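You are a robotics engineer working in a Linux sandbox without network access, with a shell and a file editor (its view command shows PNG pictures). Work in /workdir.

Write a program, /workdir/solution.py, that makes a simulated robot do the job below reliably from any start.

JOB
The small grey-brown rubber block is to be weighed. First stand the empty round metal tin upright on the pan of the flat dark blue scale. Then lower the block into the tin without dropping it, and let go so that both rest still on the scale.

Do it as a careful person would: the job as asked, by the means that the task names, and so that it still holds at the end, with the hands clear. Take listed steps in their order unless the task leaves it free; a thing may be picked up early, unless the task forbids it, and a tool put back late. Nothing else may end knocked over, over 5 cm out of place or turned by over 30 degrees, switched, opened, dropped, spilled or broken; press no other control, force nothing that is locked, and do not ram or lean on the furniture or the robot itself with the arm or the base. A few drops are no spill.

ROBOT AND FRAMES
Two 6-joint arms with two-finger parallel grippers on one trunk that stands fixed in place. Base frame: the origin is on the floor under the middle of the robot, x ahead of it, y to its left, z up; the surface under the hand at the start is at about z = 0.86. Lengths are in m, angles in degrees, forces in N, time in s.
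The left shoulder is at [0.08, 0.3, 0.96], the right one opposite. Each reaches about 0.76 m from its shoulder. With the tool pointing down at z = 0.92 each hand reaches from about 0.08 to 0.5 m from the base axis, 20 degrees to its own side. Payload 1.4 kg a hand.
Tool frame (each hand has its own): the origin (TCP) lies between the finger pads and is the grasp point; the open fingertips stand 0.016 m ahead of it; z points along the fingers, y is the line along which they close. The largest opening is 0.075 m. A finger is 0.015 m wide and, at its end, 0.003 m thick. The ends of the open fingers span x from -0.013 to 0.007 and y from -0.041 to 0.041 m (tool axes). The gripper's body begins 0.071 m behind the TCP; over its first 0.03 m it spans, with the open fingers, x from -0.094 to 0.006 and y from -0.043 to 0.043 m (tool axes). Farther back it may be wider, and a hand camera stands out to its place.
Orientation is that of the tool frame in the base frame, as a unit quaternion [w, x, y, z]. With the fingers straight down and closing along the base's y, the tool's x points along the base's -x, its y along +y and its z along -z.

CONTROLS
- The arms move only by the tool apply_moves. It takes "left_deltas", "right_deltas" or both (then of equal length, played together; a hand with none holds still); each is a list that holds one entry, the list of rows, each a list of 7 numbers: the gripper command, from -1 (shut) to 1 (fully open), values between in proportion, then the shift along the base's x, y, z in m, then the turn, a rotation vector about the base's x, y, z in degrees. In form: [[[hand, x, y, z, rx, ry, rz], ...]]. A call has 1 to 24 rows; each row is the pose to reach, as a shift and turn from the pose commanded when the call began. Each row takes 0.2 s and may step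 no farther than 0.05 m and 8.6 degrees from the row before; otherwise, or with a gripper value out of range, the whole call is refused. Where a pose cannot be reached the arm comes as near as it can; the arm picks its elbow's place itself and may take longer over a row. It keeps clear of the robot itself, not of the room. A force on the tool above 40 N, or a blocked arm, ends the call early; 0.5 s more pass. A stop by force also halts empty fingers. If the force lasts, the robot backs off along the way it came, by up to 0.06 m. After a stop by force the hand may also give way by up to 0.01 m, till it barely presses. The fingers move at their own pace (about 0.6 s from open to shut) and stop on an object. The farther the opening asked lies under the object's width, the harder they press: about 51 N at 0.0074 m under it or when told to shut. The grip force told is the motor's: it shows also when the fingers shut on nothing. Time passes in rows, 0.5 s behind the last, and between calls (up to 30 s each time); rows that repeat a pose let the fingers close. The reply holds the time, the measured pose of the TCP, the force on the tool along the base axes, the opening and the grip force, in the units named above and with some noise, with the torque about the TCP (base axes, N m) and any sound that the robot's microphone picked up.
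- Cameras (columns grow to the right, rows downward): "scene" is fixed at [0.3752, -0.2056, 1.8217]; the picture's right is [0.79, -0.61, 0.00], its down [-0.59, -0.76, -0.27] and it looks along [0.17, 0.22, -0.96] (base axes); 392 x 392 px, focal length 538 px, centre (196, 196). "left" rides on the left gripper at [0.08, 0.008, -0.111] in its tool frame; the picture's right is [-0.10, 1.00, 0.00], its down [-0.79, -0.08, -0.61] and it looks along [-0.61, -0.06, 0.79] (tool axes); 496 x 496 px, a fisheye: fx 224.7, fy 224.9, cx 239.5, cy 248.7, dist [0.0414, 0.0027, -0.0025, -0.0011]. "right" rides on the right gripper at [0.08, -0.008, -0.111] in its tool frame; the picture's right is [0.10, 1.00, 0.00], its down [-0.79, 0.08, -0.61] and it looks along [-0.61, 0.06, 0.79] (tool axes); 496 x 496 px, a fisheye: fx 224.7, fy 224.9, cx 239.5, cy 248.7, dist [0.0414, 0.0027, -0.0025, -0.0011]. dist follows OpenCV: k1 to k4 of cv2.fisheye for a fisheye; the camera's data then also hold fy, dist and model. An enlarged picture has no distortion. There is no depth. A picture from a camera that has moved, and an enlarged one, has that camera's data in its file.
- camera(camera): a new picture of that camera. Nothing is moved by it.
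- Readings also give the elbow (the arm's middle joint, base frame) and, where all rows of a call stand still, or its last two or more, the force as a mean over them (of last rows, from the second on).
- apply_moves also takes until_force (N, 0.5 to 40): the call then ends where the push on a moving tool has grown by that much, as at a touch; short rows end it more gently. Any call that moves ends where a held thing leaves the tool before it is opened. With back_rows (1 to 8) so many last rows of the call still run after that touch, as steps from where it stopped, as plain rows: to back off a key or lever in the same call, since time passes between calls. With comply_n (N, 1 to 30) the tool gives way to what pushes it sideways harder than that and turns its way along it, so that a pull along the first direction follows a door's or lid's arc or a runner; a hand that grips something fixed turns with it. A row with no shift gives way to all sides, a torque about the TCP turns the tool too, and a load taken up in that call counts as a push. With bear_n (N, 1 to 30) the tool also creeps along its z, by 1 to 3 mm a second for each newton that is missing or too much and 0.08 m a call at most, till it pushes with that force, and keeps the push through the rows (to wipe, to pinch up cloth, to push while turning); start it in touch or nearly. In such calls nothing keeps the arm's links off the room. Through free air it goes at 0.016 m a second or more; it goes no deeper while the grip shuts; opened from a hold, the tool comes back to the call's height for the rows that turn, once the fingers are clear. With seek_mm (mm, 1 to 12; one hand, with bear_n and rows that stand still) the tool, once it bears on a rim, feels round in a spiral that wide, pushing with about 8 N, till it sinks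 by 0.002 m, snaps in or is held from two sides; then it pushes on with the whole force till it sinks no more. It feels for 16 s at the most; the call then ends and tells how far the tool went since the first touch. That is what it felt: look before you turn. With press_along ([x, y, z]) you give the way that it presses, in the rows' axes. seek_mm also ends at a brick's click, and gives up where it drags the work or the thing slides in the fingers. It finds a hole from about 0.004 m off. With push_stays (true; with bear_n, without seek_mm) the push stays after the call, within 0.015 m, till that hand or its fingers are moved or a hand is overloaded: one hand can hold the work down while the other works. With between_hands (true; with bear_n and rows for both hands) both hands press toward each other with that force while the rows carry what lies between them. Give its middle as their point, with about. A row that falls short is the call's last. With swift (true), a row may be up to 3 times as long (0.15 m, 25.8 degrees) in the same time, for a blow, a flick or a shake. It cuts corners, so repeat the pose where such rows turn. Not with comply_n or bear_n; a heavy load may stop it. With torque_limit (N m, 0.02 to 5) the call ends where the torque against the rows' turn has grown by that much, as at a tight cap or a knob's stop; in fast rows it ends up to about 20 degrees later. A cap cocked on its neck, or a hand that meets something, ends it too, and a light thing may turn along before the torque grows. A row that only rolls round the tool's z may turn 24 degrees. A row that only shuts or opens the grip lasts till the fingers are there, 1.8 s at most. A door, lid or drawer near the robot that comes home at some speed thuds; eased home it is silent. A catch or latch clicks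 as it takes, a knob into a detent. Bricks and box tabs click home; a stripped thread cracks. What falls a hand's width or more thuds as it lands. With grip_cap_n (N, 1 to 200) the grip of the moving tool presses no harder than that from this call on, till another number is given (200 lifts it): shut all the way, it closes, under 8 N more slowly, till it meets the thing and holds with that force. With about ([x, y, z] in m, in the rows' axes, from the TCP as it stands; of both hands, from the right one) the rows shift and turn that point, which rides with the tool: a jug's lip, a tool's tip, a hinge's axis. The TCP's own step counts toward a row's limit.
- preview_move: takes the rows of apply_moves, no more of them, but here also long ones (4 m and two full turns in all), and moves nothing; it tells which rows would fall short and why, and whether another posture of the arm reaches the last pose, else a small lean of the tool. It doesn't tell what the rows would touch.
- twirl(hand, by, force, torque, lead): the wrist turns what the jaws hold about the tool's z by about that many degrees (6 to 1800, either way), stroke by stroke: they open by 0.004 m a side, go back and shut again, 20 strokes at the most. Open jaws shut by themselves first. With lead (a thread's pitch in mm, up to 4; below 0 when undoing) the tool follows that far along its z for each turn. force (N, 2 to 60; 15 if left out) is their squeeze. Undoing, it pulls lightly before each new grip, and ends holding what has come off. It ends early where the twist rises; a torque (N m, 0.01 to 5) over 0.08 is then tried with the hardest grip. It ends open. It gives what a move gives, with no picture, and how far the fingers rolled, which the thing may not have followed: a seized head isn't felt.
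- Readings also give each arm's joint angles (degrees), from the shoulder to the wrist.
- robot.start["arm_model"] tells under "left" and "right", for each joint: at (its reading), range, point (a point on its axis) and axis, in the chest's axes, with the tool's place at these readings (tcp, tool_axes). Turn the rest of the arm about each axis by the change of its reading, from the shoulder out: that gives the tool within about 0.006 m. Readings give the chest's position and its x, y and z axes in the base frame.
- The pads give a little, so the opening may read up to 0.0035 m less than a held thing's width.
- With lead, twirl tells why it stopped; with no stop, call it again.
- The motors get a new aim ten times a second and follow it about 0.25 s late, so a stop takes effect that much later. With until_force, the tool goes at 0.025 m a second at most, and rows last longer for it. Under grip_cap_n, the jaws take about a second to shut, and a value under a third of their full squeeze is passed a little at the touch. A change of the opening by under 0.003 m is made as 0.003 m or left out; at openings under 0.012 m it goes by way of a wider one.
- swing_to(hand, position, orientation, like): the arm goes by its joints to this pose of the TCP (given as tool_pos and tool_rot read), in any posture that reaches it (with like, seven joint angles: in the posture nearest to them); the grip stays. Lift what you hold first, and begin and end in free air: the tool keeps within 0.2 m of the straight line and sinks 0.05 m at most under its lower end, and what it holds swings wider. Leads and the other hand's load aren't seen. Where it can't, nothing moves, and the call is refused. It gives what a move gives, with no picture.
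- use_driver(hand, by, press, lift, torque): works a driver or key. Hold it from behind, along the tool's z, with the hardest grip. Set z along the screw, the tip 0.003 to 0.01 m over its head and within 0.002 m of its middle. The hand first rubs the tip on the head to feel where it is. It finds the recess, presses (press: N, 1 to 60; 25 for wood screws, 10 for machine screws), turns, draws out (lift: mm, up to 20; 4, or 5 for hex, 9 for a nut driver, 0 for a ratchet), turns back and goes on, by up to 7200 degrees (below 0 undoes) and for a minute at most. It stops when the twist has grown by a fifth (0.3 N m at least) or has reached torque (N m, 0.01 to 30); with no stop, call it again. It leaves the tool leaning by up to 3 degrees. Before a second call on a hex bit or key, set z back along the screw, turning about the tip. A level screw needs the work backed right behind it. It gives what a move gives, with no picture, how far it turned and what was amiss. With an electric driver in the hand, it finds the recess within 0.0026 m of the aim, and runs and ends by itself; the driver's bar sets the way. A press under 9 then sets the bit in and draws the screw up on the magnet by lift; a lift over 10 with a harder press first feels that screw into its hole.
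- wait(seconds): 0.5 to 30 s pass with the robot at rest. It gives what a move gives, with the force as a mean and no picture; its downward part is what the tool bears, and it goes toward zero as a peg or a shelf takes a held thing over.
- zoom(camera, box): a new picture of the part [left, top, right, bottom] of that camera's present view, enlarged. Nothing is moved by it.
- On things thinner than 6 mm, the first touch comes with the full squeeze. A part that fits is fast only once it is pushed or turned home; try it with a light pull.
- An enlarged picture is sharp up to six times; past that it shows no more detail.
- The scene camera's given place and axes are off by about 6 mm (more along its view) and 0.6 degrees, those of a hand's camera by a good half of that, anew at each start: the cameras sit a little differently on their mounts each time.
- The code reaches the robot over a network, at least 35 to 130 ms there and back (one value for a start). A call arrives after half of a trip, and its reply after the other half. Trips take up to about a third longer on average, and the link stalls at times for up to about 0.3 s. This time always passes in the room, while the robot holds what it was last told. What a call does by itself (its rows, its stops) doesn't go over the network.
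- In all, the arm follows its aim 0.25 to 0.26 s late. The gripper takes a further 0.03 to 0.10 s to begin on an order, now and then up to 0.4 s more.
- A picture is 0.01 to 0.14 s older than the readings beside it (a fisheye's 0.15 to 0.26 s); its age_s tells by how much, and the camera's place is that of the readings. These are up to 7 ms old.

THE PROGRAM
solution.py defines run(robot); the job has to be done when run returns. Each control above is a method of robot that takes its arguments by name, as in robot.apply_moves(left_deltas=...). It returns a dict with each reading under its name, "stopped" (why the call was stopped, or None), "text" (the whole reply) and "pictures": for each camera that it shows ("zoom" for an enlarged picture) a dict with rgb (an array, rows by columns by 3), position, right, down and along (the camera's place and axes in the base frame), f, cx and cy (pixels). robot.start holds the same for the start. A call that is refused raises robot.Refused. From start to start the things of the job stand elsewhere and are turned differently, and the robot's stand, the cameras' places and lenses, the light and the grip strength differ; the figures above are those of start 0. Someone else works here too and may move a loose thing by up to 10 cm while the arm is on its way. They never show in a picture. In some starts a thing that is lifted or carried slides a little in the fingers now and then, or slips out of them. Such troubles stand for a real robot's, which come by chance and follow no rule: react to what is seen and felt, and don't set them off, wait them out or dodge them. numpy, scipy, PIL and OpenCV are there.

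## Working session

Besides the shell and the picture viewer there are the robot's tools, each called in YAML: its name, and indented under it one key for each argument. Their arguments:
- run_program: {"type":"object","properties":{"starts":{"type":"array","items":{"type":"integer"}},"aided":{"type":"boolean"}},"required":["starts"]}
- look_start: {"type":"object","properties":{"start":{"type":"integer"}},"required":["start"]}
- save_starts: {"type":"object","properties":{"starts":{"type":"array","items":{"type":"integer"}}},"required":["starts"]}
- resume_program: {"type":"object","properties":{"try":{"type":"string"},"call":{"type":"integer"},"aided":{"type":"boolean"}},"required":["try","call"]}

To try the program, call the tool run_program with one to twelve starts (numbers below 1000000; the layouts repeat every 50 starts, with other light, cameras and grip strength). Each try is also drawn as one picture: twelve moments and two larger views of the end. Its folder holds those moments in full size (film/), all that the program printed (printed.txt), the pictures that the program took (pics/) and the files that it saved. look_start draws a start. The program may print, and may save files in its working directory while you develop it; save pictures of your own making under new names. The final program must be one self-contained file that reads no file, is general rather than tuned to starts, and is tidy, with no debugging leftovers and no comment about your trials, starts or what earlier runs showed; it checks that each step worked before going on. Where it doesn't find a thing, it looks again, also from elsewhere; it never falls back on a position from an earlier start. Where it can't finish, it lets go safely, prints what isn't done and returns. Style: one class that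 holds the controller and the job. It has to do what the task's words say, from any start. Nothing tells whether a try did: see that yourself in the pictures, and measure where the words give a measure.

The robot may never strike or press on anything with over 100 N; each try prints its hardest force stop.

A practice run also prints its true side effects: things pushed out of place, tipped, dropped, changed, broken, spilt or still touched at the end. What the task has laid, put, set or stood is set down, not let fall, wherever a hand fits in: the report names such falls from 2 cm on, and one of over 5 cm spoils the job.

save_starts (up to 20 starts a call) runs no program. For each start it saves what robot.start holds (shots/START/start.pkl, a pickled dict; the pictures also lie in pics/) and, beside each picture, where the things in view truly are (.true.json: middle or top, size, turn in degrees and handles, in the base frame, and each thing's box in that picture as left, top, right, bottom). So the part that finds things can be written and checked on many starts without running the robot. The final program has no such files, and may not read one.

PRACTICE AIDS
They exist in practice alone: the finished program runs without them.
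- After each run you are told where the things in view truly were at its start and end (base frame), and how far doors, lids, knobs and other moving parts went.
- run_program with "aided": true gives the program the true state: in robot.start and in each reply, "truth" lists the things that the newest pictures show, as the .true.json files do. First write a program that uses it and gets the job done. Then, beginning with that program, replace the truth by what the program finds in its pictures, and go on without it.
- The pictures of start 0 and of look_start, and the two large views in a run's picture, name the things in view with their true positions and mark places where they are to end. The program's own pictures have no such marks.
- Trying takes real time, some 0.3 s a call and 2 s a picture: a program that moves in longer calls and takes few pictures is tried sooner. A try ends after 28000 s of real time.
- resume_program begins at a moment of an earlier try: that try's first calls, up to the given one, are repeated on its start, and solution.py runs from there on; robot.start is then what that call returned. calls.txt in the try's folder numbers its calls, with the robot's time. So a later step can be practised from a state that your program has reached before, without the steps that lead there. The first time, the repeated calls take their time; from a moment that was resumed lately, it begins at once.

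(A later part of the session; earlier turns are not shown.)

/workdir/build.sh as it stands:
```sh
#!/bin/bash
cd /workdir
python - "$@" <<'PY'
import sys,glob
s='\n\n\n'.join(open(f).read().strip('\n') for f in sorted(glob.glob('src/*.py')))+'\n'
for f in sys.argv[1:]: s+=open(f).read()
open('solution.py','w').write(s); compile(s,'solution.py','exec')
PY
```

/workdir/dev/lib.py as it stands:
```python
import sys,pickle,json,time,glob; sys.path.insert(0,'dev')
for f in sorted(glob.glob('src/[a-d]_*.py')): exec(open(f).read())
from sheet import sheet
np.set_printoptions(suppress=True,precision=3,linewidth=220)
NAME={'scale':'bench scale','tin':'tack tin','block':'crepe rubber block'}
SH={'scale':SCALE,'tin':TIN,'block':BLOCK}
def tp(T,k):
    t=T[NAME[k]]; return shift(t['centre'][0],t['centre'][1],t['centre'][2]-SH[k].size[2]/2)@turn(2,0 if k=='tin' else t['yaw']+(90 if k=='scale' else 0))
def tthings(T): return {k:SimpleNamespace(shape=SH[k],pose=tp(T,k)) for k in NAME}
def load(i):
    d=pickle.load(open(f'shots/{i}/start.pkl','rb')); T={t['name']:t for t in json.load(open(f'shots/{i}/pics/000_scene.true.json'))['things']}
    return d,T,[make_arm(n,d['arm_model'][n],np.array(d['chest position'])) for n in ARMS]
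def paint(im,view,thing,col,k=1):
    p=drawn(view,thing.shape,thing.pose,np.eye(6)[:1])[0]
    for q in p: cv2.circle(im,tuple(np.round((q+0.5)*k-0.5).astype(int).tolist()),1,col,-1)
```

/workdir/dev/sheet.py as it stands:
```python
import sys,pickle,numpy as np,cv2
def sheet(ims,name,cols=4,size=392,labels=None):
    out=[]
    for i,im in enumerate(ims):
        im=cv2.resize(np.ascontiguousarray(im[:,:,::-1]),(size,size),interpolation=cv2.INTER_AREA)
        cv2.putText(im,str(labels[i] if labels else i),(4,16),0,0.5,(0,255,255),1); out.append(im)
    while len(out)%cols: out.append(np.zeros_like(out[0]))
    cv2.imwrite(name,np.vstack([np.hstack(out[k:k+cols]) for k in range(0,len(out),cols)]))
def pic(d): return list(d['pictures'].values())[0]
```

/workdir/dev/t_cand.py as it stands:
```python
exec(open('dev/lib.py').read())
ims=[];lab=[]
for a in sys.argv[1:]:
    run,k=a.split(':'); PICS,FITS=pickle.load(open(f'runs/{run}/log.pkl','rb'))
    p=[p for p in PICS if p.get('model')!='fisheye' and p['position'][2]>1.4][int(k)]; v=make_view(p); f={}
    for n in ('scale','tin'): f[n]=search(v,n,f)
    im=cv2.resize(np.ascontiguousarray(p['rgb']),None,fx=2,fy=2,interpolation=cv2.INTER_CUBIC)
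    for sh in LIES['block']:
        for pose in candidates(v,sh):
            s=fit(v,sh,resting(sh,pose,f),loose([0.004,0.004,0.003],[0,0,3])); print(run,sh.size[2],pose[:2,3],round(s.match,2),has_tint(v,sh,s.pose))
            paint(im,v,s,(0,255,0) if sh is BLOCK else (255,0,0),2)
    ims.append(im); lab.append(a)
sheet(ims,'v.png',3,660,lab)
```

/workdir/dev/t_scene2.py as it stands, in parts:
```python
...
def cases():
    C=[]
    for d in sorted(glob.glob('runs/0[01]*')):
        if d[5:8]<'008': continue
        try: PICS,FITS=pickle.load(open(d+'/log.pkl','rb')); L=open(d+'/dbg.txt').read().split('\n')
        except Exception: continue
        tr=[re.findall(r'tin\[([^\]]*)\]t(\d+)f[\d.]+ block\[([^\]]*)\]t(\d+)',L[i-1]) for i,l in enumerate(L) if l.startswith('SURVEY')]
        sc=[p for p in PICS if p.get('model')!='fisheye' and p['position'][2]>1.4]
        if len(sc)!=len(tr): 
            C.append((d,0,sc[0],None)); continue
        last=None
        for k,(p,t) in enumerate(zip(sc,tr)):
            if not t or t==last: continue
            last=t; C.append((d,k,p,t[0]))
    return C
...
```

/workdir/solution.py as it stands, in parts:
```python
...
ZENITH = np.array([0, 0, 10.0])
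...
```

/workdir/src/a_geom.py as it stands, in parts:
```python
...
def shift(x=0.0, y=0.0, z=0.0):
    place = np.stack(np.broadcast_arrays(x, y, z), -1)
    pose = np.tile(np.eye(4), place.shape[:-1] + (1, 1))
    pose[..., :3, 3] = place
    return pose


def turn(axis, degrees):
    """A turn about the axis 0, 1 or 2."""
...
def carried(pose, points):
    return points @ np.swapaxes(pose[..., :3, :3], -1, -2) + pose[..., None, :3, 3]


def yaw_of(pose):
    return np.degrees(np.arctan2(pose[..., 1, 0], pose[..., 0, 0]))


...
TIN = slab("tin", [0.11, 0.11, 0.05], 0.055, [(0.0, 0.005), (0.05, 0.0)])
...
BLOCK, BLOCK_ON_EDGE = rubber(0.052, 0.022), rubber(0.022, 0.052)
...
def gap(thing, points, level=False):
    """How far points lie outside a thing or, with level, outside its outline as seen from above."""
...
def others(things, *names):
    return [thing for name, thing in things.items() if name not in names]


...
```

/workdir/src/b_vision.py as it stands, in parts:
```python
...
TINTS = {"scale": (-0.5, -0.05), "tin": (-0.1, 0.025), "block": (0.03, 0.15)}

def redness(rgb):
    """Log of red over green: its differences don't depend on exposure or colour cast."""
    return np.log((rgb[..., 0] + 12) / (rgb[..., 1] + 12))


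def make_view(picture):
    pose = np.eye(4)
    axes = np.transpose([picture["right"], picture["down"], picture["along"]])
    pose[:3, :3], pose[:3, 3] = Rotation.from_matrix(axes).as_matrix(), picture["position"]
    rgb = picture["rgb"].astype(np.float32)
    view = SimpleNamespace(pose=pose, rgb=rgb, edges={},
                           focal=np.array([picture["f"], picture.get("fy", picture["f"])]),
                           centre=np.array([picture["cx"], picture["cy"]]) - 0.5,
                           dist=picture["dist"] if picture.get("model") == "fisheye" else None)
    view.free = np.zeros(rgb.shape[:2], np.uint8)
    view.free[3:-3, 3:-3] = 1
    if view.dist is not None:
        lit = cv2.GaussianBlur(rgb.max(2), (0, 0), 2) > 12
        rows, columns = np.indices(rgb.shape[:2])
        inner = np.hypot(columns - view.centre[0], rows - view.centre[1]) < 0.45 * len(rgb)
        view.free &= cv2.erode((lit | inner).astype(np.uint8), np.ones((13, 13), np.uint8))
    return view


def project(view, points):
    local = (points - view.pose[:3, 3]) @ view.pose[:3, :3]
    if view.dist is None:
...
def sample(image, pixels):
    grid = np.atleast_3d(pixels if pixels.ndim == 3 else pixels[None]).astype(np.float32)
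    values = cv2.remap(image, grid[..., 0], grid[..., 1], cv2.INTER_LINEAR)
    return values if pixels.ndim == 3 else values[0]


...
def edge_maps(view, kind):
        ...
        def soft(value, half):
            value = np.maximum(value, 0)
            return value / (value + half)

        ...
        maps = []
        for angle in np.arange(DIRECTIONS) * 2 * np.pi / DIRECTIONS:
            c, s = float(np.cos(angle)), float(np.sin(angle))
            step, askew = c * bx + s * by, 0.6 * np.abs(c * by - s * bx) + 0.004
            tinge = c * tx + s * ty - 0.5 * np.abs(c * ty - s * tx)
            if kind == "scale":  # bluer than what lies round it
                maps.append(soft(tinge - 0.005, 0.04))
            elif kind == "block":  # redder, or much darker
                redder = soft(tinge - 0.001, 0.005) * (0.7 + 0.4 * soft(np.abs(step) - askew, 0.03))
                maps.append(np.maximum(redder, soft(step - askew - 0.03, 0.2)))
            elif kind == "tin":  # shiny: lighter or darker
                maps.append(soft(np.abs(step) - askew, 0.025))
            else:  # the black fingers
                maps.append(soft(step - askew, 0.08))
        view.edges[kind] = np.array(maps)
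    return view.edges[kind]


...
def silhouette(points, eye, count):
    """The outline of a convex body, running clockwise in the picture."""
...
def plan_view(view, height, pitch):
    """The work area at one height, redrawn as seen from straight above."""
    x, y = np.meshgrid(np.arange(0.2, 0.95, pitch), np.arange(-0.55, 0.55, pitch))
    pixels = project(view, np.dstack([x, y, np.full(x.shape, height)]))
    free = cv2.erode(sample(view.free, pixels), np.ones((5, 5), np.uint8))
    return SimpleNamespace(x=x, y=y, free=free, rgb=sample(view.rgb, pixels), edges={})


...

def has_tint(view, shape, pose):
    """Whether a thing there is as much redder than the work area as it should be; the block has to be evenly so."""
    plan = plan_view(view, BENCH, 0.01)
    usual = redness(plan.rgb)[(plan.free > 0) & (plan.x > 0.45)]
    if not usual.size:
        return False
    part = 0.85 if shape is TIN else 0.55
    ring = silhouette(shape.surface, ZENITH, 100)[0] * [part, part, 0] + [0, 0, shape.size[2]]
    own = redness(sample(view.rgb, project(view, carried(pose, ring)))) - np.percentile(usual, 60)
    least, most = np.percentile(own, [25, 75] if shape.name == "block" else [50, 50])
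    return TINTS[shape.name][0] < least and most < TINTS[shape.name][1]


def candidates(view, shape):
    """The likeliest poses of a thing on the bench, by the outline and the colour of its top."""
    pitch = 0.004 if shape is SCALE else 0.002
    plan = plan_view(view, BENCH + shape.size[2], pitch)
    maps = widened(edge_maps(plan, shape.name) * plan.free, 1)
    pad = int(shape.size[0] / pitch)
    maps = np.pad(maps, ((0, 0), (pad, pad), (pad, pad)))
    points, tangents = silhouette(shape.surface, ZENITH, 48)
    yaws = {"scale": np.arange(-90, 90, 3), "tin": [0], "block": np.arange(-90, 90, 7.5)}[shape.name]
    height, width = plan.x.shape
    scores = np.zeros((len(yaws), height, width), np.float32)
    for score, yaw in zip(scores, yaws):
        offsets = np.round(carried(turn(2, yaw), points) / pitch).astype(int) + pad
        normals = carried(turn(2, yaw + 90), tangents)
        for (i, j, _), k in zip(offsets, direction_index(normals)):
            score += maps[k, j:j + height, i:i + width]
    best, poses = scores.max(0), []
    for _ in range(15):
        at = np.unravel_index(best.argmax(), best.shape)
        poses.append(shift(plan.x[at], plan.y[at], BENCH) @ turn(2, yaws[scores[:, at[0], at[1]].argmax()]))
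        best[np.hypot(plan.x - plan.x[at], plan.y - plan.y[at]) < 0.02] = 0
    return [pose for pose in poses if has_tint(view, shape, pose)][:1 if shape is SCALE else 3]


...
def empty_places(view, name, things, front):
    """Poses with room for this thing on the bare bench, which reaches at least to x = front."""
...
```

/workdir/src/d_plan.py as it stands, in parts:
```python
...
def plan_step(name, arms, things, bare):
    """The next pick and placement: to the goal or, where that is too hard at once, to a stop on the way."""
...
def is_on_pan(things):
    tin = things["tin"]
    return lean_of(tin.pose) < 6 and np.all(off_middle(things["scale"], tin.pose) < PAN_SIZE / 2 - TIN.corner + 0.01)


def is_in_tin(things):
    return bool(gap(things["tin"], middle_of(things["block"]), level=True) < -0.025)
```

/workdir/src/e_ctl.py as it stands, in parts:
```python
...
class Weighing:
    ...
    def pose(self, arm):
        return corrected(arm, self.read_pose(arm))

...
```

```bash
cd /workdir && cat > dev/t_gap.py <<'E'
exec(open('dev/lib.py').read())
import re
for d in sorted(glob.glob('runs/0[01]*')):
    if d[5:8]<'008' or d[5:8]>'012': continue
    L=[l for l in open(d+'/dbg.txt') if l.startswith('SURVEY')]
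    last=None
    for l in L:
        T=eval(l[7:l.index('}')+1])
        if len(T)<3: continue
        th={k:SimpleNamespace(shape=SH[k],pose=shift(v[0][0],v[0][1],v[0][2]-SH[k].size[2]/2)@turn(2,v[1])) for k,v in T.items()}
        for k in('tin','block'):
            if th[k].pose[2,3]<0.865:
                g=gap(th['scale'],carried(th[k].pose,SH[k].surface),level=True).min()
                if g<0.02 and (k,round(g,2))!=last: print(d,k,round(g*1e3,1),T[k]); last=(k,round(g,2))
E
python dev/t_gap.py; python dev/t_cand.py 009_start23:2; grep -v send runs/009_start23/dbg.txt | cut -c1-200 | sed -n 18,50p
```

```text
runs/008_start0 block 12.6 ([0.453, -0.08, 0.871], -29, 0, np.float64(0.5), np.float64(0.022))
runs/008_start2 tin 16.1 ([0.64, -0.05, 0.885], 0, 0, np.float64(0.7), np.float64(0.05))
runs/009_start23 block 1.0 ([0.523, -0.066, 0.871], -90, 0, 0.47, 0.022)
runs/010_start31 tin 19.0 ([0.575, -0.174, 0.885], 0, 0, 0.7, 0.05)
runs/010_start31 tin 5.0 ([0.645, -0.16, 0.885], 0, 0, 0.66, 0.05)
runs/010_start34 block 17.9 ([0.574, 0.037, 0.871], 2, 0, 0.57, 0.022)
runs/012_start52 tin 16.1 ([0.641, -0.04, 0.885], 0, 0, 0.74, 0.05)
009_start23 0.022 [ 0.52  -0.074] 0.51 True
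009_start23 0.022 [ 0.52  -0.054] 0.54 True
 LOAD [-3.  -4.5  3.2 -1.3 -1.3 -0. ] seen [0.551 0.092 0.943]
     fit 8 scale m0.55 sh0.41 su0.5 [ 1.3  0.6  0.6  0.  -0.2 -0.6]
 SEEN scale [0.546 0.095 0.872] off 2 0.035
 LOWER to [0.583 0.054 0.919]
 LOWERED [ 3.4  1.7  2.4  1.2 -1.7 -0.1]
SURVEY {'scale': ([0.544, 0.094, 0.871], 0, 0, 0.59, 0.022), 'tin': ([0.555, 0.098, 0.907], 0, 0, 0.69, 0.05), 'block': ([0.517, -0.138, 0.871], -90, 0, 0.52, 0.022)} {'tin': 12, 'block': 70}
STEP block right c4.3 tilt30 lean0 final False goal[ 0.46 -0.09  0.86] sl30/92
     fit 10 block m0.51 sh1.00 su0.3 [-0.3  1.2 -0.9  0.2 -0.1  0.5]
     fit 10 block m0.12 sh1.00 su2.1 [ 6.7 -2.8  6.9  0.6 -0.1  3.6]
 SEEN block [ 0.516 -0.136  0.87 ] off 1 0.028
     fit 11 block m0.53 sh1.00 su7.0 [ 5.3 54.7  4.1 -0.4 -0.4 -0.4]
     fit 11 block m0.19 sh1.00 su2.1 [14.8 -5.4 -2.7 -0.1  0.2 -0.7]
SETBACK the block is not where it was
SURVEY {'scale': ([0.544, 0.094, 0.871], 0, 0, 0.59, 0.022), 'tin': ([0.555, 0.098, 0.907], 0, 0, 0.68, 0.05), 'block': ([0.523, -0.066, 0.871], -90, 0, 0.47, 0.022)} {'tin': 27, 'block': 70}
STEP block right c4.9 tilt42 lean0 final False goal[ 0.46 -0.09  0.86] sl27/86
     fit 13 block m0.52 sh1.00 su1.2 [ 1.3 -8.6 -0.4  0.6 -0.3  0.4]
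     fit 13 block m0.16 sh1.00 su3.4 [ -7.2 -18.9  -9.3   0.1   0.1   0.5]
 SEEN block [ 0.524 -0.075  0.871] off 9 0.028
     fit 14 block m0.52 sh1.00 su0.5 [ 0.4 -2.8 -0.1  0.3  0.  -0.3]
     fit 14 block m0.10 sh1.00 su1.8 [13.2 -3.  -0.6 -0.  -0.3  3.2]
 SEEN block [ 0.525 -0.078  0.871] off 3 0.009
 LOWER to [ 0.524 -0.072  0.88 ]
 LOWERED [ 0.   0.2 -1.   0.1 -0.2 -0.1]
     fit 15 block m0.64 sh0.80 su0.8 [ 0.5 -2.  -0.   0.8  0.2  0.7]
 LOAD [-2.  -0.4 -0.   0.2 -0.8  0.7] seen [ 0.523 -0.079  0.899]
     fit 16 block m0.61 sh0.79 su0.7 [ 1.3  0.2 -0.2 -0.1  0.4 -0.6]
 LOAD [-0.8  0.1 -0.2  0.1 -0.5  0.1] seen [ 0.46  -0.091  0.908]
 LOWER to [ 0.464 -0.091  0.88 ]
 LOWERED [-0.  -0.2  0.5  0.  -0.  -0.2]
SURVEY {'scale': ([0.544, 0.094, 0.871], 0, 0, 0.59, 0.022), 'tin': ([0.555, 0.098, 0.907], 0, 0, 0.68, 0.05), 'block': ([0.46, -0.089, 0.871], -15, 0, 0.51, 0.022)} {'tin': 34, 'block': 70}
STEP block left c1.1 tilt30 lean0 final True goal[0.555 0.098 0.886] sl29/52
     fit 18 block m0.61 sh1.00 su1.8 [ -1.8 -10.4   4.9  -0.3  -0.3   0.4]
     fit 18 block m0.19 sh1.00 su1.0 [ 4.1  1.8  0.2  0.8 -0.2 -1.8]
```

View /workdir/v.png

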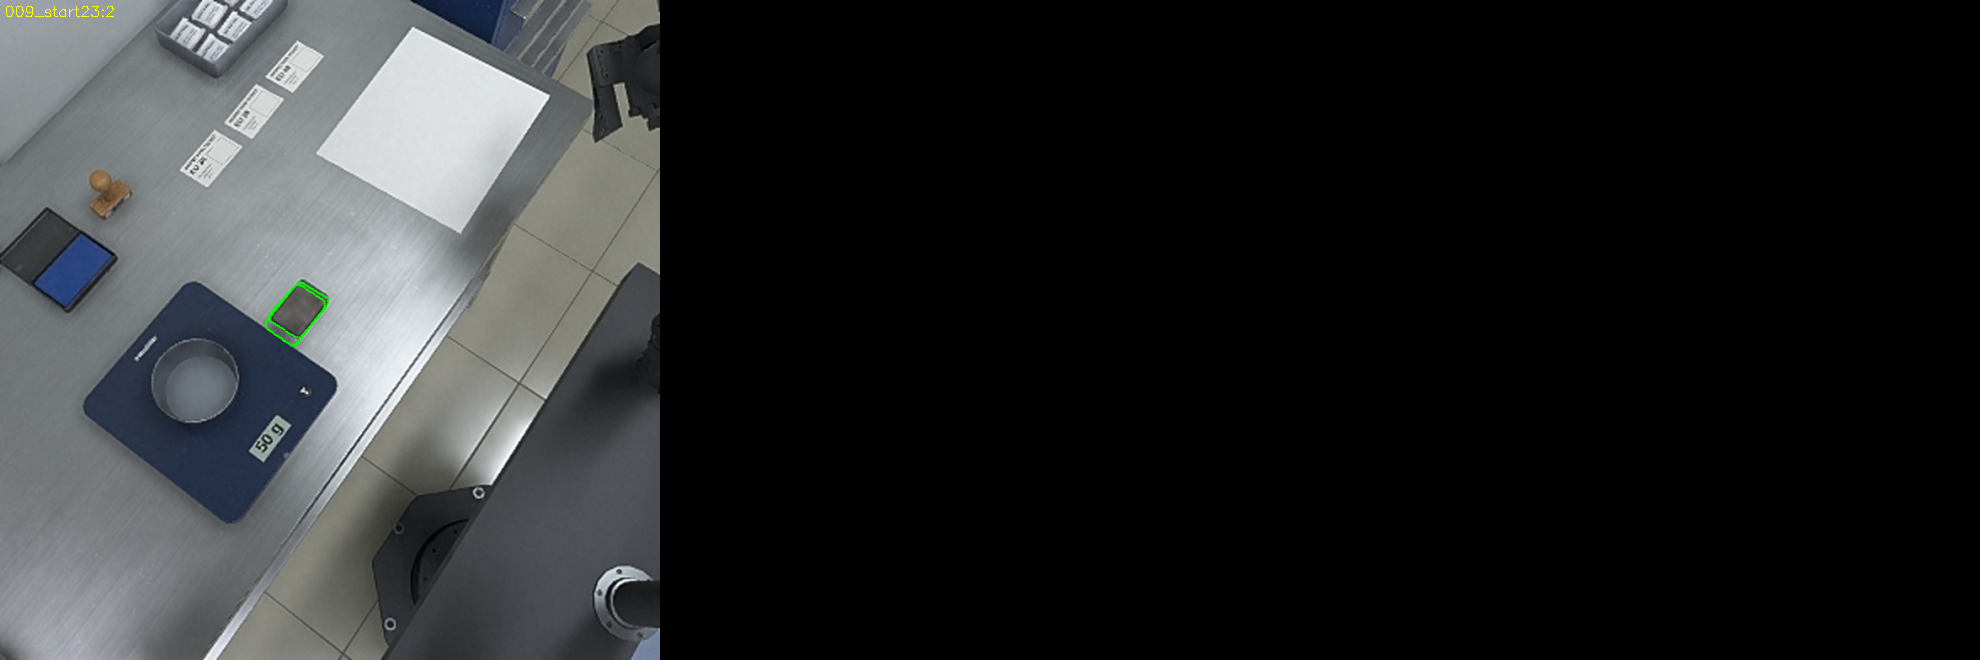

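```bash
cd /workdir && cat > dev/t_usual.py <<'E'
exec(open('dev/lib.py').read())
S={}
for run in sorted(glob.glob('runs/0[01]*/log.pkl')):
    if run[5:8]<'009': continue
    PICS,FITS=pickle.load(open(run,'rb'))
    for name in ('block',):
        for n in {f['view'] for f in FITS if f['name']==name}:
            f=max([f for f in FITS if f['name']==name and f['view']==n],key=lambda f:f['match'])
            hand=PICS[n].get('model')=='fisheye'
            if f['match']<0.4 or f['size'][2]>0.03: continue
            v=make_view(PICS[n]); v.pose=f['vpose']
            red=redness(cv2.GaussianBlur(v.rgb,(0,0),1.3))
            ring=silhouette(BLOCK.surface,ZENITH,100)[0]*[0.55,0.55,0]+[0,0,0.022]
            px=project(v,carried(f['pose'],ring)); own=np.median(sample(red,px))
            bright=(v.free>0)&(v.rgb[...,1]>60)
            S.setdefault((hand,hand and len(f['modes'])==6 and f['pose'][2,3]>0.88),[]).append([own-np.percentile(red[v.free>0],60),own-np.median(red[bright]),own-np.percentile(red[bright],60),sample(v.rgb,px)[:,1].mean()])
for k,a in S.items(): print(k,len(a)); print(np.percentile(a,[0,1,5,50,95,99,100],0).T)
E
python dev/t_usual.py
```

```text
(False, False) 146
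[[  0.054   0.057   0.059   0.068   0.072   0.074   0.075]
 [  0.054   0.056   0.058   0.069   0.075   0.076   0.077]
 [  0.049   0.052   0.054   0.067   0.071   0.073   0.074]
 [ 55.057  58.987  63.09   73.161  98.107 110.398 110.733]]
(True, np.True_) 237
[[ 0.028  0.041  0.053  0.068  0.076  0.081  0.083]
 [ 0.029  0.044  0.054  0.069  0.075  0.08   0.082]
 [ 0.028  0.042  0.052  0.067  0.074  0.078  0.081]
 [26.984 29.546 31.42  41.038 60.79  76.756 92.756]]
(True, np.False_) 188
[[  0.057   0.06    0.065   0.073   0.079   0.081   0.082]
 [  0.061   0.062   0.067   0.075   0.081   0.083   0.085]
 [  0.059   0.059   0.064   0.073   0.079   0.081   0.082]
 [ 37.322  43.496  49.322  65.081  83.114  92.944 104.414]]
```

```bash
cd /workdir && cp src/b_vision.py /tmp/b_before_gate.py && python - <<'E'
s=open('src/b_vision.py').read()
a=s.index('def redness('); b=s.index('def make_view(')
s=s[:a]+s[b:]
s=s.replace('''np.ones((13, 13), np.uint8))
    return view
''','''np.ones((13, 13), np.uint8))
    # How much redder each pixel is than most of the picture: exposure and colour cast drop out of that.
    red, green, _ = cv2.split(np.log(cv2.GaussianBlur(rgb, (0, 0), 1) + 12))
    view.tint = red - green - np.float32(np.percentile((red - green)[view.free > 0], 60))
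    return view
''')
s=s.replace('''                redder = soft(tinge - 0.001, 0.005) * (0.7 + 0.4 * soft(np.abs(step) - askew, 0.03))
                maps.append(np.maximum(redder, soft(step - askew - 0.03, 0.2)))''','''                redder = soft(tinge - 0.001, 0.005) * (0.7 + 0.4 * soft(np.abs(step) - askew, 0.03))
                inside = np.roll(view.tint, (round(3 * s), round(3 * c)), (0, 1))
                maps.append(np.maximum(redder * np.clip(0.3 + inside / 0.045, 0, 1), soft(step - askew - 0.03, 0.2)))''')
s=s.replace("rgb=sample(view.rgb, pixels), edges={})","rgb=sample(view.rgb, pixels), tint=sample(view.tint, pixels), edges={})")
a=s.index('def has_tint('); b=s.index('def candidates(')
s=s[:a]+'''def has_tint(view, shape, pose):
    """Whether the top of a thing there has the right colour; that of the block has to be even."""
    part = 0.85 if shape is TIN else 0.55
    ring = silhouette(shape.surface, ZENITH, 100)[0] * [part, part, 0] + [0, 0, shape.size[2]]
    tints = sample(view.tint, project(view, carried(pose, ring)))
    least, most = np.percentile(tints, [25, 75] if shape.name == "block" else [50, 50])
    return TINTS[shape.name][0] < least and most < TINTS[shape.name][1]


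'''+s[b:]
open('src/b_vision.py','w').write(s)
E
export OMP_NUM_THREADS=1 OPENBLAS_NUM_THREADS=1
python dev/t_edge2.py old; python dev/t_cand.py 009_start23:2;  python - <<'E'
import pickle,numpy as np
R=pickle.load(open(f'/workdir/dev/e_old.pkl','rb'))
print([(r[0],r[1],round(r[6],1),round(r[5],2)) for r in R if r[6]>2.2 and not r[3]])
print('  neg',[(r[0],r[1],round(r[7],2),round(r[8]*1e3)) for r in R if r[7]>0.26 and r[8]>0.015 and not r[3]])
E
```

```text
old 157 pos [0.079 0.396 0.456 0.499 0.54  0.643] neg [0.13  0.184 0.261 0.359 0.405] moved [0.032 0.003 0.296 0.165 0.034 0.094 0.098 0.109 0.008] shift [ 0.231  0.913 11.817 24.94 ]
    [('2_start62', 13, np.float64(0.08)), ('3_start69', 20, np.float64(0.2)), ('3_start69', 21, np.float64(0.23)), ('8_start76', 20, np.float64(0.4)), ('3_start70', 18, np.float64(0.4)), ('8_start76', 18, np.float64(0.41)), ('8_start76', 22, np.float64(0.43)), ('8_start76', 14, np.float64(0.45)), ('8_start76', 16, np.float64(0.46)), ('8_start76', 27, np.float64(0.46))]
009_start23 0.022 [ 0.52  -0.074] 0.6 True
009_start23 0.022 [ 0.52  -0.094] 0.58 True
009_start23 0.022 [ 0.52  -0.054] 0.54 True
009_start23 0.052 [ 0.524 -0.066] 0.31 True
009_start23 0.052 [ 0.5   -0.066] 0.26 True
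[('012_start62', 13, np.float64(10.1), np.float64(0.08)), ('013_start69', 20, np.float64(24.9), np.float64(0.2)), ('013_start69', 21, np.float64(14.1), np.float64(0.23)), ('018_start76', 18, np.float64(2.8), np.float64(0.41)), ('018_start76', 22, np.float64(2.4), np.float64(0.43))]
  neg [('009_start23', 14, np.float64(0.33), 48), ('010_start22', 11, np.float64(0.29), 34), ('010_start30', 15, np.float64(0.27), 25), ('012_start53', 11, np.float64(0.33), 32), ('014_start64', 7, np.float64(0.32), 73), ('018_start76', 16, np.float64(0.37), 109), ('018_start76', 22, np.float64(0.41), 107)]
```

```bash
cd /workdir && export OMP_NUM_THREADS=1 OPENBLAS_NUM_THREADS=1
time python dev/t_scene2.py new | sed 's/np.float64//g; s/array//g' | cut -c1-200
```

```text
310 missed []
match [0.457 0.461 0.527 0.601 0.644] tin [0.563 0.574 0.621 0.72  0.796 0.826]
('runs/009_start21', 0, ([ -1.756, -14.747,   0.   ]), (0.4658607808217258), (0.8040316243029821), (0.0), 0, ([ -0.939, -14.28 ,   0.   ]), (0.5430363400192053))
('runs/009_start21', 1, ([ -1.637, -14.723,   0.   ]), (0.4686490627122192), (0.7914547150404306), (8.537736462515939e-07), 0, ([ -0.247, -12.917,   0.   ]), (0.5396144693815604))
('runs/010_start28', 1, ([ 4.251, -4.679,  0.   ]), (0.4595486901452546), (0.6958285824564551), (0.0), 0, ([ 6.134, -3.732,  0.   ]), (0.6385538699071173))
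('runs/010_start31', 1, ([-14.204, -10.49 ,   0.   ]), (0.5920067041000696), (0.6290359032608093), (8.537736462515939e-07), 0, ([-23.317,  -7.027,  10.472]), (0.5350218203065251))
('runs/011_start100', 0, ([-1.844, 25.005,  0.   ]), (0.6317751274696949), (0.6258442449966428), (0.0), 0, ([-1.066, 25.336,  0.   ]), (0.5632518450887204))
('runs/011_start100', 1, ([-1.99 , 24.829,  0.   ]), (0.6536754597317572), (0.6980791478182263), (0.0), 0, ([-0.307, 25.196,  0.   ]), (0.5612663269886303))
('runs/011_start100', 2, ([-2.667, 23.8  ,  0.   ]), (0.6172084799348642), (0.696002429477075), (8.537736462515939e-07), 0, ([-0.231, 25.473,  0.   ]), (0.5629890068766007))
('runs/011_start100', 3, ([-3.031, 28.601,  0.   ]), (0.6944168234632181), (0.7616686012457392), (0.0), 0, ([ 0.737, 22.27 ,  0.   ]), (0.5642228976772721))
('runs/011_start78', 0, ([22.008, 11.595,  0.   ]), (0.46035130198816754), (0.7184430016953537), (0.0), 0, ([20.   ,  8.995,  0.   ]), (0.600497371410964))
('runs/011_start78', 1, ([22.057, 11.348,  0.   ]), (0.4565370776384238), (0.614616055821475), (8.537736462515939e-07), 0, ([21.054,  9.898,  0.   ]), (0.5906483487023442))
('runs/012_start58', 0, ([-9.443, 25.337,  0.   ]), (0.6531401908565843), (0.7112323949998196), (0.0), 0, ([-11.467,  27.139,   0.   ]), (0.5296137494140722))
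('runs/012_start58', 1, ([-9.724, 25.179,  0.   ]), (0.6086555590723441), (0.670842341995812), (0.0), 0, ([-11.311,  28.009,   0.   ]), (0.5316303184261263))
('runs/012_start58', 2, ([-9.391, 25.289,  0.   ]), (0.5931916816871534), (0.6336511987291417), (0.0), 0, ([-15.65 ,  20.241,   0.   ]), (0.5319251584423301))
('runs/012_start58', 3, ([-12.794,  23.113,   0.   ]), (0.5099145559960203), (0.729541415804022), (0.0), 0, ([-11.503,  24.267,   0.   ]), (0.5317144562104416))
('runs/013_start70', 3, ([  6.776,  10.76 , -29.   ]), (0.46032489407791166), (0.6231211928724992), (0.0), 65, ([-4.   , 15.583,  0.   ]), (0.6036308714806952))
('runs/018_start77', 1, ([ 7.832, -2.165,  0.   ]), (0.6575078542898976), (0.6830602722887468), (0.0), 0, ([ 3.404,  0.7  , 11.036]), (0.6191929442890182))
real	5m11.894s
user	9m35.261s
sys	0m27.368s
```

```bash
cd /workdir && cat dev/t_plan.py; cat > dev/t_moves.py <<'E'
exec(open('dev/lib.py').read())
import re
for d in sorted(glob.glob('runs/0[01]*')):
    if d[5:8]<'007' or not glob.glob(d+'/dbg.txt'): continue
    last=None
    for l in open(d+'/dbg.txt'):
        m=re.findall(r'(send\d+) (\w) w([\d.]+).*tin\[([^\]]*)\]t(\d+)f[\d.]+ block\[([^\]]*)\]t(\d+)',l)
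        if l.startswith('STEP'): step=l.split()[1:3]
        if not m: continue
        m=m[0]; cur=np.array([eval(m[3]),eval(m[5])])
        if last is not None:
            for i,n in enumerate(('tin','block')):
                dd=cur[i]-last[i]
                if np.linalg.norm(dd[:2])>0.02 and abs(dd[2])<0.002 and cur[i][2]<(0.887,0.873)[i]:
                    print(d[5:],n,last[i][:2],'->',cur[i][:2],'d',dd[:2],round(np.linalg.norm(dd),3),l.split()[1])
        last=cur
E
python dev/t_moves.py
```

```text
exec(open('dev/lib.py').read())
from multiprocessing import Pool
def one(i):
    d,T,arms=load(i); v=make_view(d['pictures']['scene']); things=tthings(T); s=f'{i:2d}'; t0=time.time()
    front=min(carried(t.pose, t.shape.surface)[:, 0].min() for t in things.values()); bare={k:empty_places(v,k,things,front) for k in('tin','block')}
    for n in range(5):
        k='tin' if not is_on_pan(things) else 'block' if not is_in_tin(things) else None
        if k is None: break
        p=plan_step(k,arms,things,{n:B[gap(things['block' if n=='tin' else 'tin'],B[:,:3,3],True)>0.055] for n,B in bare.items()})
        if p is None: s+=' NOPLAN'; break
        G=things[k].pose@p.grasp; P=p.goal@p.way.hold
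        lean=np.degrees(np.arcsin(abs(G[2,1])))
        s+=f" | {k[0]}{p.arm.name[0].upper()} c{p.cost:.1f} t{p.way.tilt}"+(f" l{lean:.0f}" if lean>6 else '')+f" s{1000*slack(p.arm,G):.0f}/{1000*slack(p.arm,P):.0f}"
        if not p.final: s+=f" via{p.goal[:2,3].round(2)}"
        elif k=='tin': s+=f" off{(1000*(p.goal[:2,3]-things['scale'].pose[:2,3]-PAN_MIDDLE)).round()}"
        things[k]=SimpleNamespace(shape=things[k].shape,pose=p.goal)
    return s+' %.1fs'%(time.time()-t0)
for s in Pool(2).map(one,range(35)): print(s)
007_start4 tin [ 0.603 -0.209] -> [ 0.551 -0.209] d [-0.052  0.   ] 0.052 24s]
008_start0 block [ 0.503 -0.111] -> [ 0.458 -0.081] d [-0.045  0.03 ] 0.054 102s]
008_start5 block [ 0.479 -0.235] -> [ 0.434 -0.21 ] d [-0.045  0.025] 0.051 63s]
008_start7 block [ 0.409 -0.15 ] -> [ 0.393 -0.205] d [-0.016 -0.055] 0.057 61s]
008_start7 block [ 0.393 -0.205] -> [ 0.381 -0.244] d [-0.012 -0.039] 0.041 63s]
009_start19 block [ 0.391 -0.109] -> [ 0.392 -0.163] d [ 0.001 -0.054] 0.054 57s]
009_start19 block [ 0.392 -0.163] -> [ 0.392 -0.189] d [ 0.    -0.026] 0.026 59s]
009_start20 tin [ 0.515 -0.269] -> [ 0.571 -0.244] d [0.056 0.025] 0.061 22s]
009_start20 tin [ 0.571 -0.244] -> [ 0.59  -0.235] d [0.019 0.009] 0.021 24s]
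009_start21 block [ 0.524 -0.071] -> [ 0.45  -0.101] d [-0.074 -0.03 ] 0.08 64s]
009_start23 block [ 0.515 -0.136] -> [ 0.522 -0.074] d [0.007 0.062] 0.062 66s]
009_start25 block [ 0.524 -0.105] -> [ 0.566 -0.152] d [ 0.042 -0.047] 0.063 57s]
009_start25 block [ 0.566 -0.152] -> [ 0.586 -0.171] d [ 0.02  -0.019] 0.028 58s]
010_start31 tin [ 0.592 -0.164] -> [ 0.663 -0.15 ] d [0.071 0.014] 0.072 23s]
010_start32 block [ 0.444 -0.056] -> [ 0.393 -0.038] d [-0.051  0.018] 0.054 96s]
010_start72 block [ 0.545 -0.255] -> [ 0.632 -0.254] d [0.087 0.001] 0.087 61s]
011_start0 block [ 0.506 -0.107] -> [ 0.411 -0.124] d [-0.095 -0.017] 0.097 62s]
011_start100 block [ 0.506 -0.107] -> [ 0.474 -0.117] d [-0.032 -0.01 ] 0.034 60s]
011_start100 block [ 0.474 -0.117] -> [ 0.447 -0.125] d [-0.027 -0.008] 0.028 62s]
011_start50 block [ 0.506 -0.107] -> [ 0.531 -0.145] d [ 0.025 -0.038] 0.045 61s]
011_start50 block [ 0.531 -0.145] -> [ 0.558 -0.188] d [ 0.027 -0.043] 0.051 62s]
012_start56 tin [0.594 0.002] -> [ 0.571 -0.029] d [-0.023 -0.031] 0.039 28s]
012_start58 tin [ 0.625 -0.019] -> [ 0.635 -0.078] d [ 0.01  -0.059] 0.06 28s]
012_start61 tin [0.547 0.013] -> [ 0.531 -0.066] d [-0.016 -0.079] 0.081 58s]
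012_start63 block [ 0.376 -0.008] -> [ 0.411 -0.053] d [ 0.035 -0.045] 0.057 67s]
013_start73 block [ 0.468 -0.092] -> [ 0.482 -0.142] d [ 0.014 -0.05 ] 0.052 133s]
013_start74 block [0.484 0.048] -> [ 0.494 -0.005] d [ 0.01  -0.053] 0.054 93s]
018_start76 block [ 0.374 -0.249] -> [ 0.447 -0.258] d [ 0.073 -0.009] 0.074 166s]
018_start81 block [ 0.415 -0.14 ] -> [ 0.398 -0.215] d [-0.017 -0.075] 0.077 57s]
018_start82 block [ 0.504 -0.175] -> [ 0.484 -0.239] d [-0.02  -0.064] 0.067 62s]
```

```bash
cd /workdir && cat > dev/t_mc.py <<'E'
exec(open('dev/lib.py').read())
from multiprocessing import Pool
cv2.setNumThreads(1)
def chain(arms,things,v,front,only=None):
    things=dict(things); costs=[]
    for n in range(6):
        k='tin' if not is_on_pan(things) else 'block' if not is_in_tin(things) else None
        if k is None or (only and k!=only): return things,costs
        bare={n:B[gap(things['block' if n=='tin' else 'tin'],B[:,:3,3],True)>0.055] for n,B in v.items()}
        p=plan_step(k,arms,things,bare)
        if p is None: return k,costs
        costs.append(round(p.cost,1)); things[k]=SimpleNamespace(shape=things[k].shape,pose=p.goal)
    return 'loop',costs
def one(i):
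    d,T,arms=load(i); v=make_view(d['pictures']['scene']); things=tthings(T); rng=np.random.default_rng(i); out=[]
    front=min(carried(t.pose, t.shape.surface)[:, 0].min() for t in things.values()); bare={k:empty_places(v,k,things,front) for k in('tin','block')}
    after,_=chain(arms,things,bare,front,'tin')
    for k,base in(('tin',things),('block',after)):
        n=0
        for _ in range(200):
            a=rng.uniform(0,6.283); r=rng.uniform(0.05,0.1); t=SimpleNamespace(shape=SH[k],pose=shift(r*np.cos(a),r*np.sin(a))@base[k].pose)
            S=carried(t.pose,SH[k].surface)
            if S[:,0].min()<front-0.02 or min(gap(o,S,True).min() for o in others(base,k))<0.008 or gap(base['scale'],t.pose[:3,3],True)<0: continue
            res,c=chain(arms,{**base,k:t},bare,front,k)
            out.append((i,k,t.pose[:2,3].round(3),round(float(yaw_of(t.pose))),round(float(gap(base['scale'],S,True).min()),3),res if isinstance(res,str) else '',c)); n+=1
            if n==int(sys.argv[1]): break
    return out
R=sum(Pool(2).map(one,range(35),1),[]); pickle.dump(R,open('dev/mc.pkl','wb'))
for k in('tin','block'):
    G=[r for r in R if r[1]==k]; B=[r for r in G if r[5]]; print(k,len(G),len(B))
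    for r in B: print('  ',r)
E
export OMP_NUM_THREADS=1 OPENBLAS_NUM_THREADS=1; time python dev/t_mc.py 8
```

```text
tin 280 7
   (7, 'tin', array([ 0.82 , -0.102]), 0, 0.142, 'tin', [])
   (7, 'tin', array([ 0.819, -0.108]), 0, 0.144, 'tin', [])
   (9, 'tin', array([ 0.807, -0.192]), 0, 0.117, 'tin', [])
   (9, 'tin', array([ 0.805, -0.204]), 0, 0.13, 'tin', [])
   (17, 'tin', array([ 0.821, -0.04 ]), 0, 0.097, 'tin', [])
   (22, 'tin', array([ 0.81 , -0.168]), 0, 0.029, 'tin', [])
   (22, 'tin', array([ 0.814, -0.187]), 0, 0.047, 'tin', [])
block 280 3
   (0, 'block', array([ 0.605, -0.109]), 101, 0.028, 'block', [])
   (34, 'block', array([0.661, 0.048]), -178, 0.011, 'block', [])
   (34, 'block', array([0.471, 0.049]), -178, 0.01, 'block', [])
real	5m28.623s
user	10m5.589s
sys	0m29.258s
```

```bash
cd /workdir && cp -r src old/src5 && ./build.sh && awk 'length>120{print FILENAME": "FNR": "$0}' src/*.py; python -m pyflakes solution.py 2>&1 | head; python - <<'E'
import re,ast
s=open('solution.py').read(); t=ast.parse(s)
names=[n.name for n in ast.walk(t) if isinstance(n,ast.FunctionDef)]+[x.id for n in t.body if isinstance(n,ast.Assign) for tg in n.targets for x in ast.walk(tg) if isinstance(x,ast.Name)]
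print([n for n in names if len(re.findall(r'\b'+n+r'\b',s))<2])
for a in ('shown','surprise','match','cost','troubled','dead_ends','leeway','settings','neck','straight'): print(a,len(re.findall(r'\.'+a+r'\b',s)),end='; ')
E
```

```text
src/a_geom.py: 140:     """The pose that a level thing takes there: on the bench, on the scale, across its edge, in the tin or on its rim."""
src/c_arm.py: 60:     """The pose, drawn in toward the arm's base as far as it takes to reach it. A held block is first tipped up a little."""
src/c_arm.py: 77:     return np.array([shift(*arm.base) @ turn(2, v[0]) @ nudged(shift(v[1], 0, v[2]) @ hand_axes(0), np.r_[0, 0, 0, v[3:]])
src/d_plan.py: 55:     soft = (askew[likely] / 80) ** 2 + 2.5 * np.maximum(1 - spare / 0.03, 0) ** 2 + 2 * np.maximum(1 - room / 0.018, 0) ** 2
src/e_ctl.py: 9:     """The controller and the job. A step that goes wrong raises RuntimeError, and the job starts over from a new look."""
src/e_ctl.py: 79:         self.move(arm, *[within_reach(arm, lifted(pose, max(0, CRUISE - pose[2, 3]))) for pose in (self.aim(arm), goal)],
src/e_ctl.py: 84:             self.travel(arm, shift(*arm.base) @ turn(2, outward * arm.side) @ shift(0.28, 0, CRUISE + 0.03) @ hand_axes(20))
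src/e_ctl.py: 179:                 self.travel(arm, shift(*arm.base) @ turn(2, -inward * arm.side) @ shift(radius, 0, CRUISE + 0.05) @ hand_axes(25))
src/e_ctl.py: 211:             scale.pose = max(poses, key=lambda pose: patch(view, pose @ shift(*DISPLAY_MIDDLE), [0.01, 0.03], 0.022).mean())
python3.13: No module named pyflakes
['__init__']
shown 0; surprise 1; match 8; cost 4; troubled 3; dead_ends 4; leeway 3; settings 3; neck 2; straight 1; 
```

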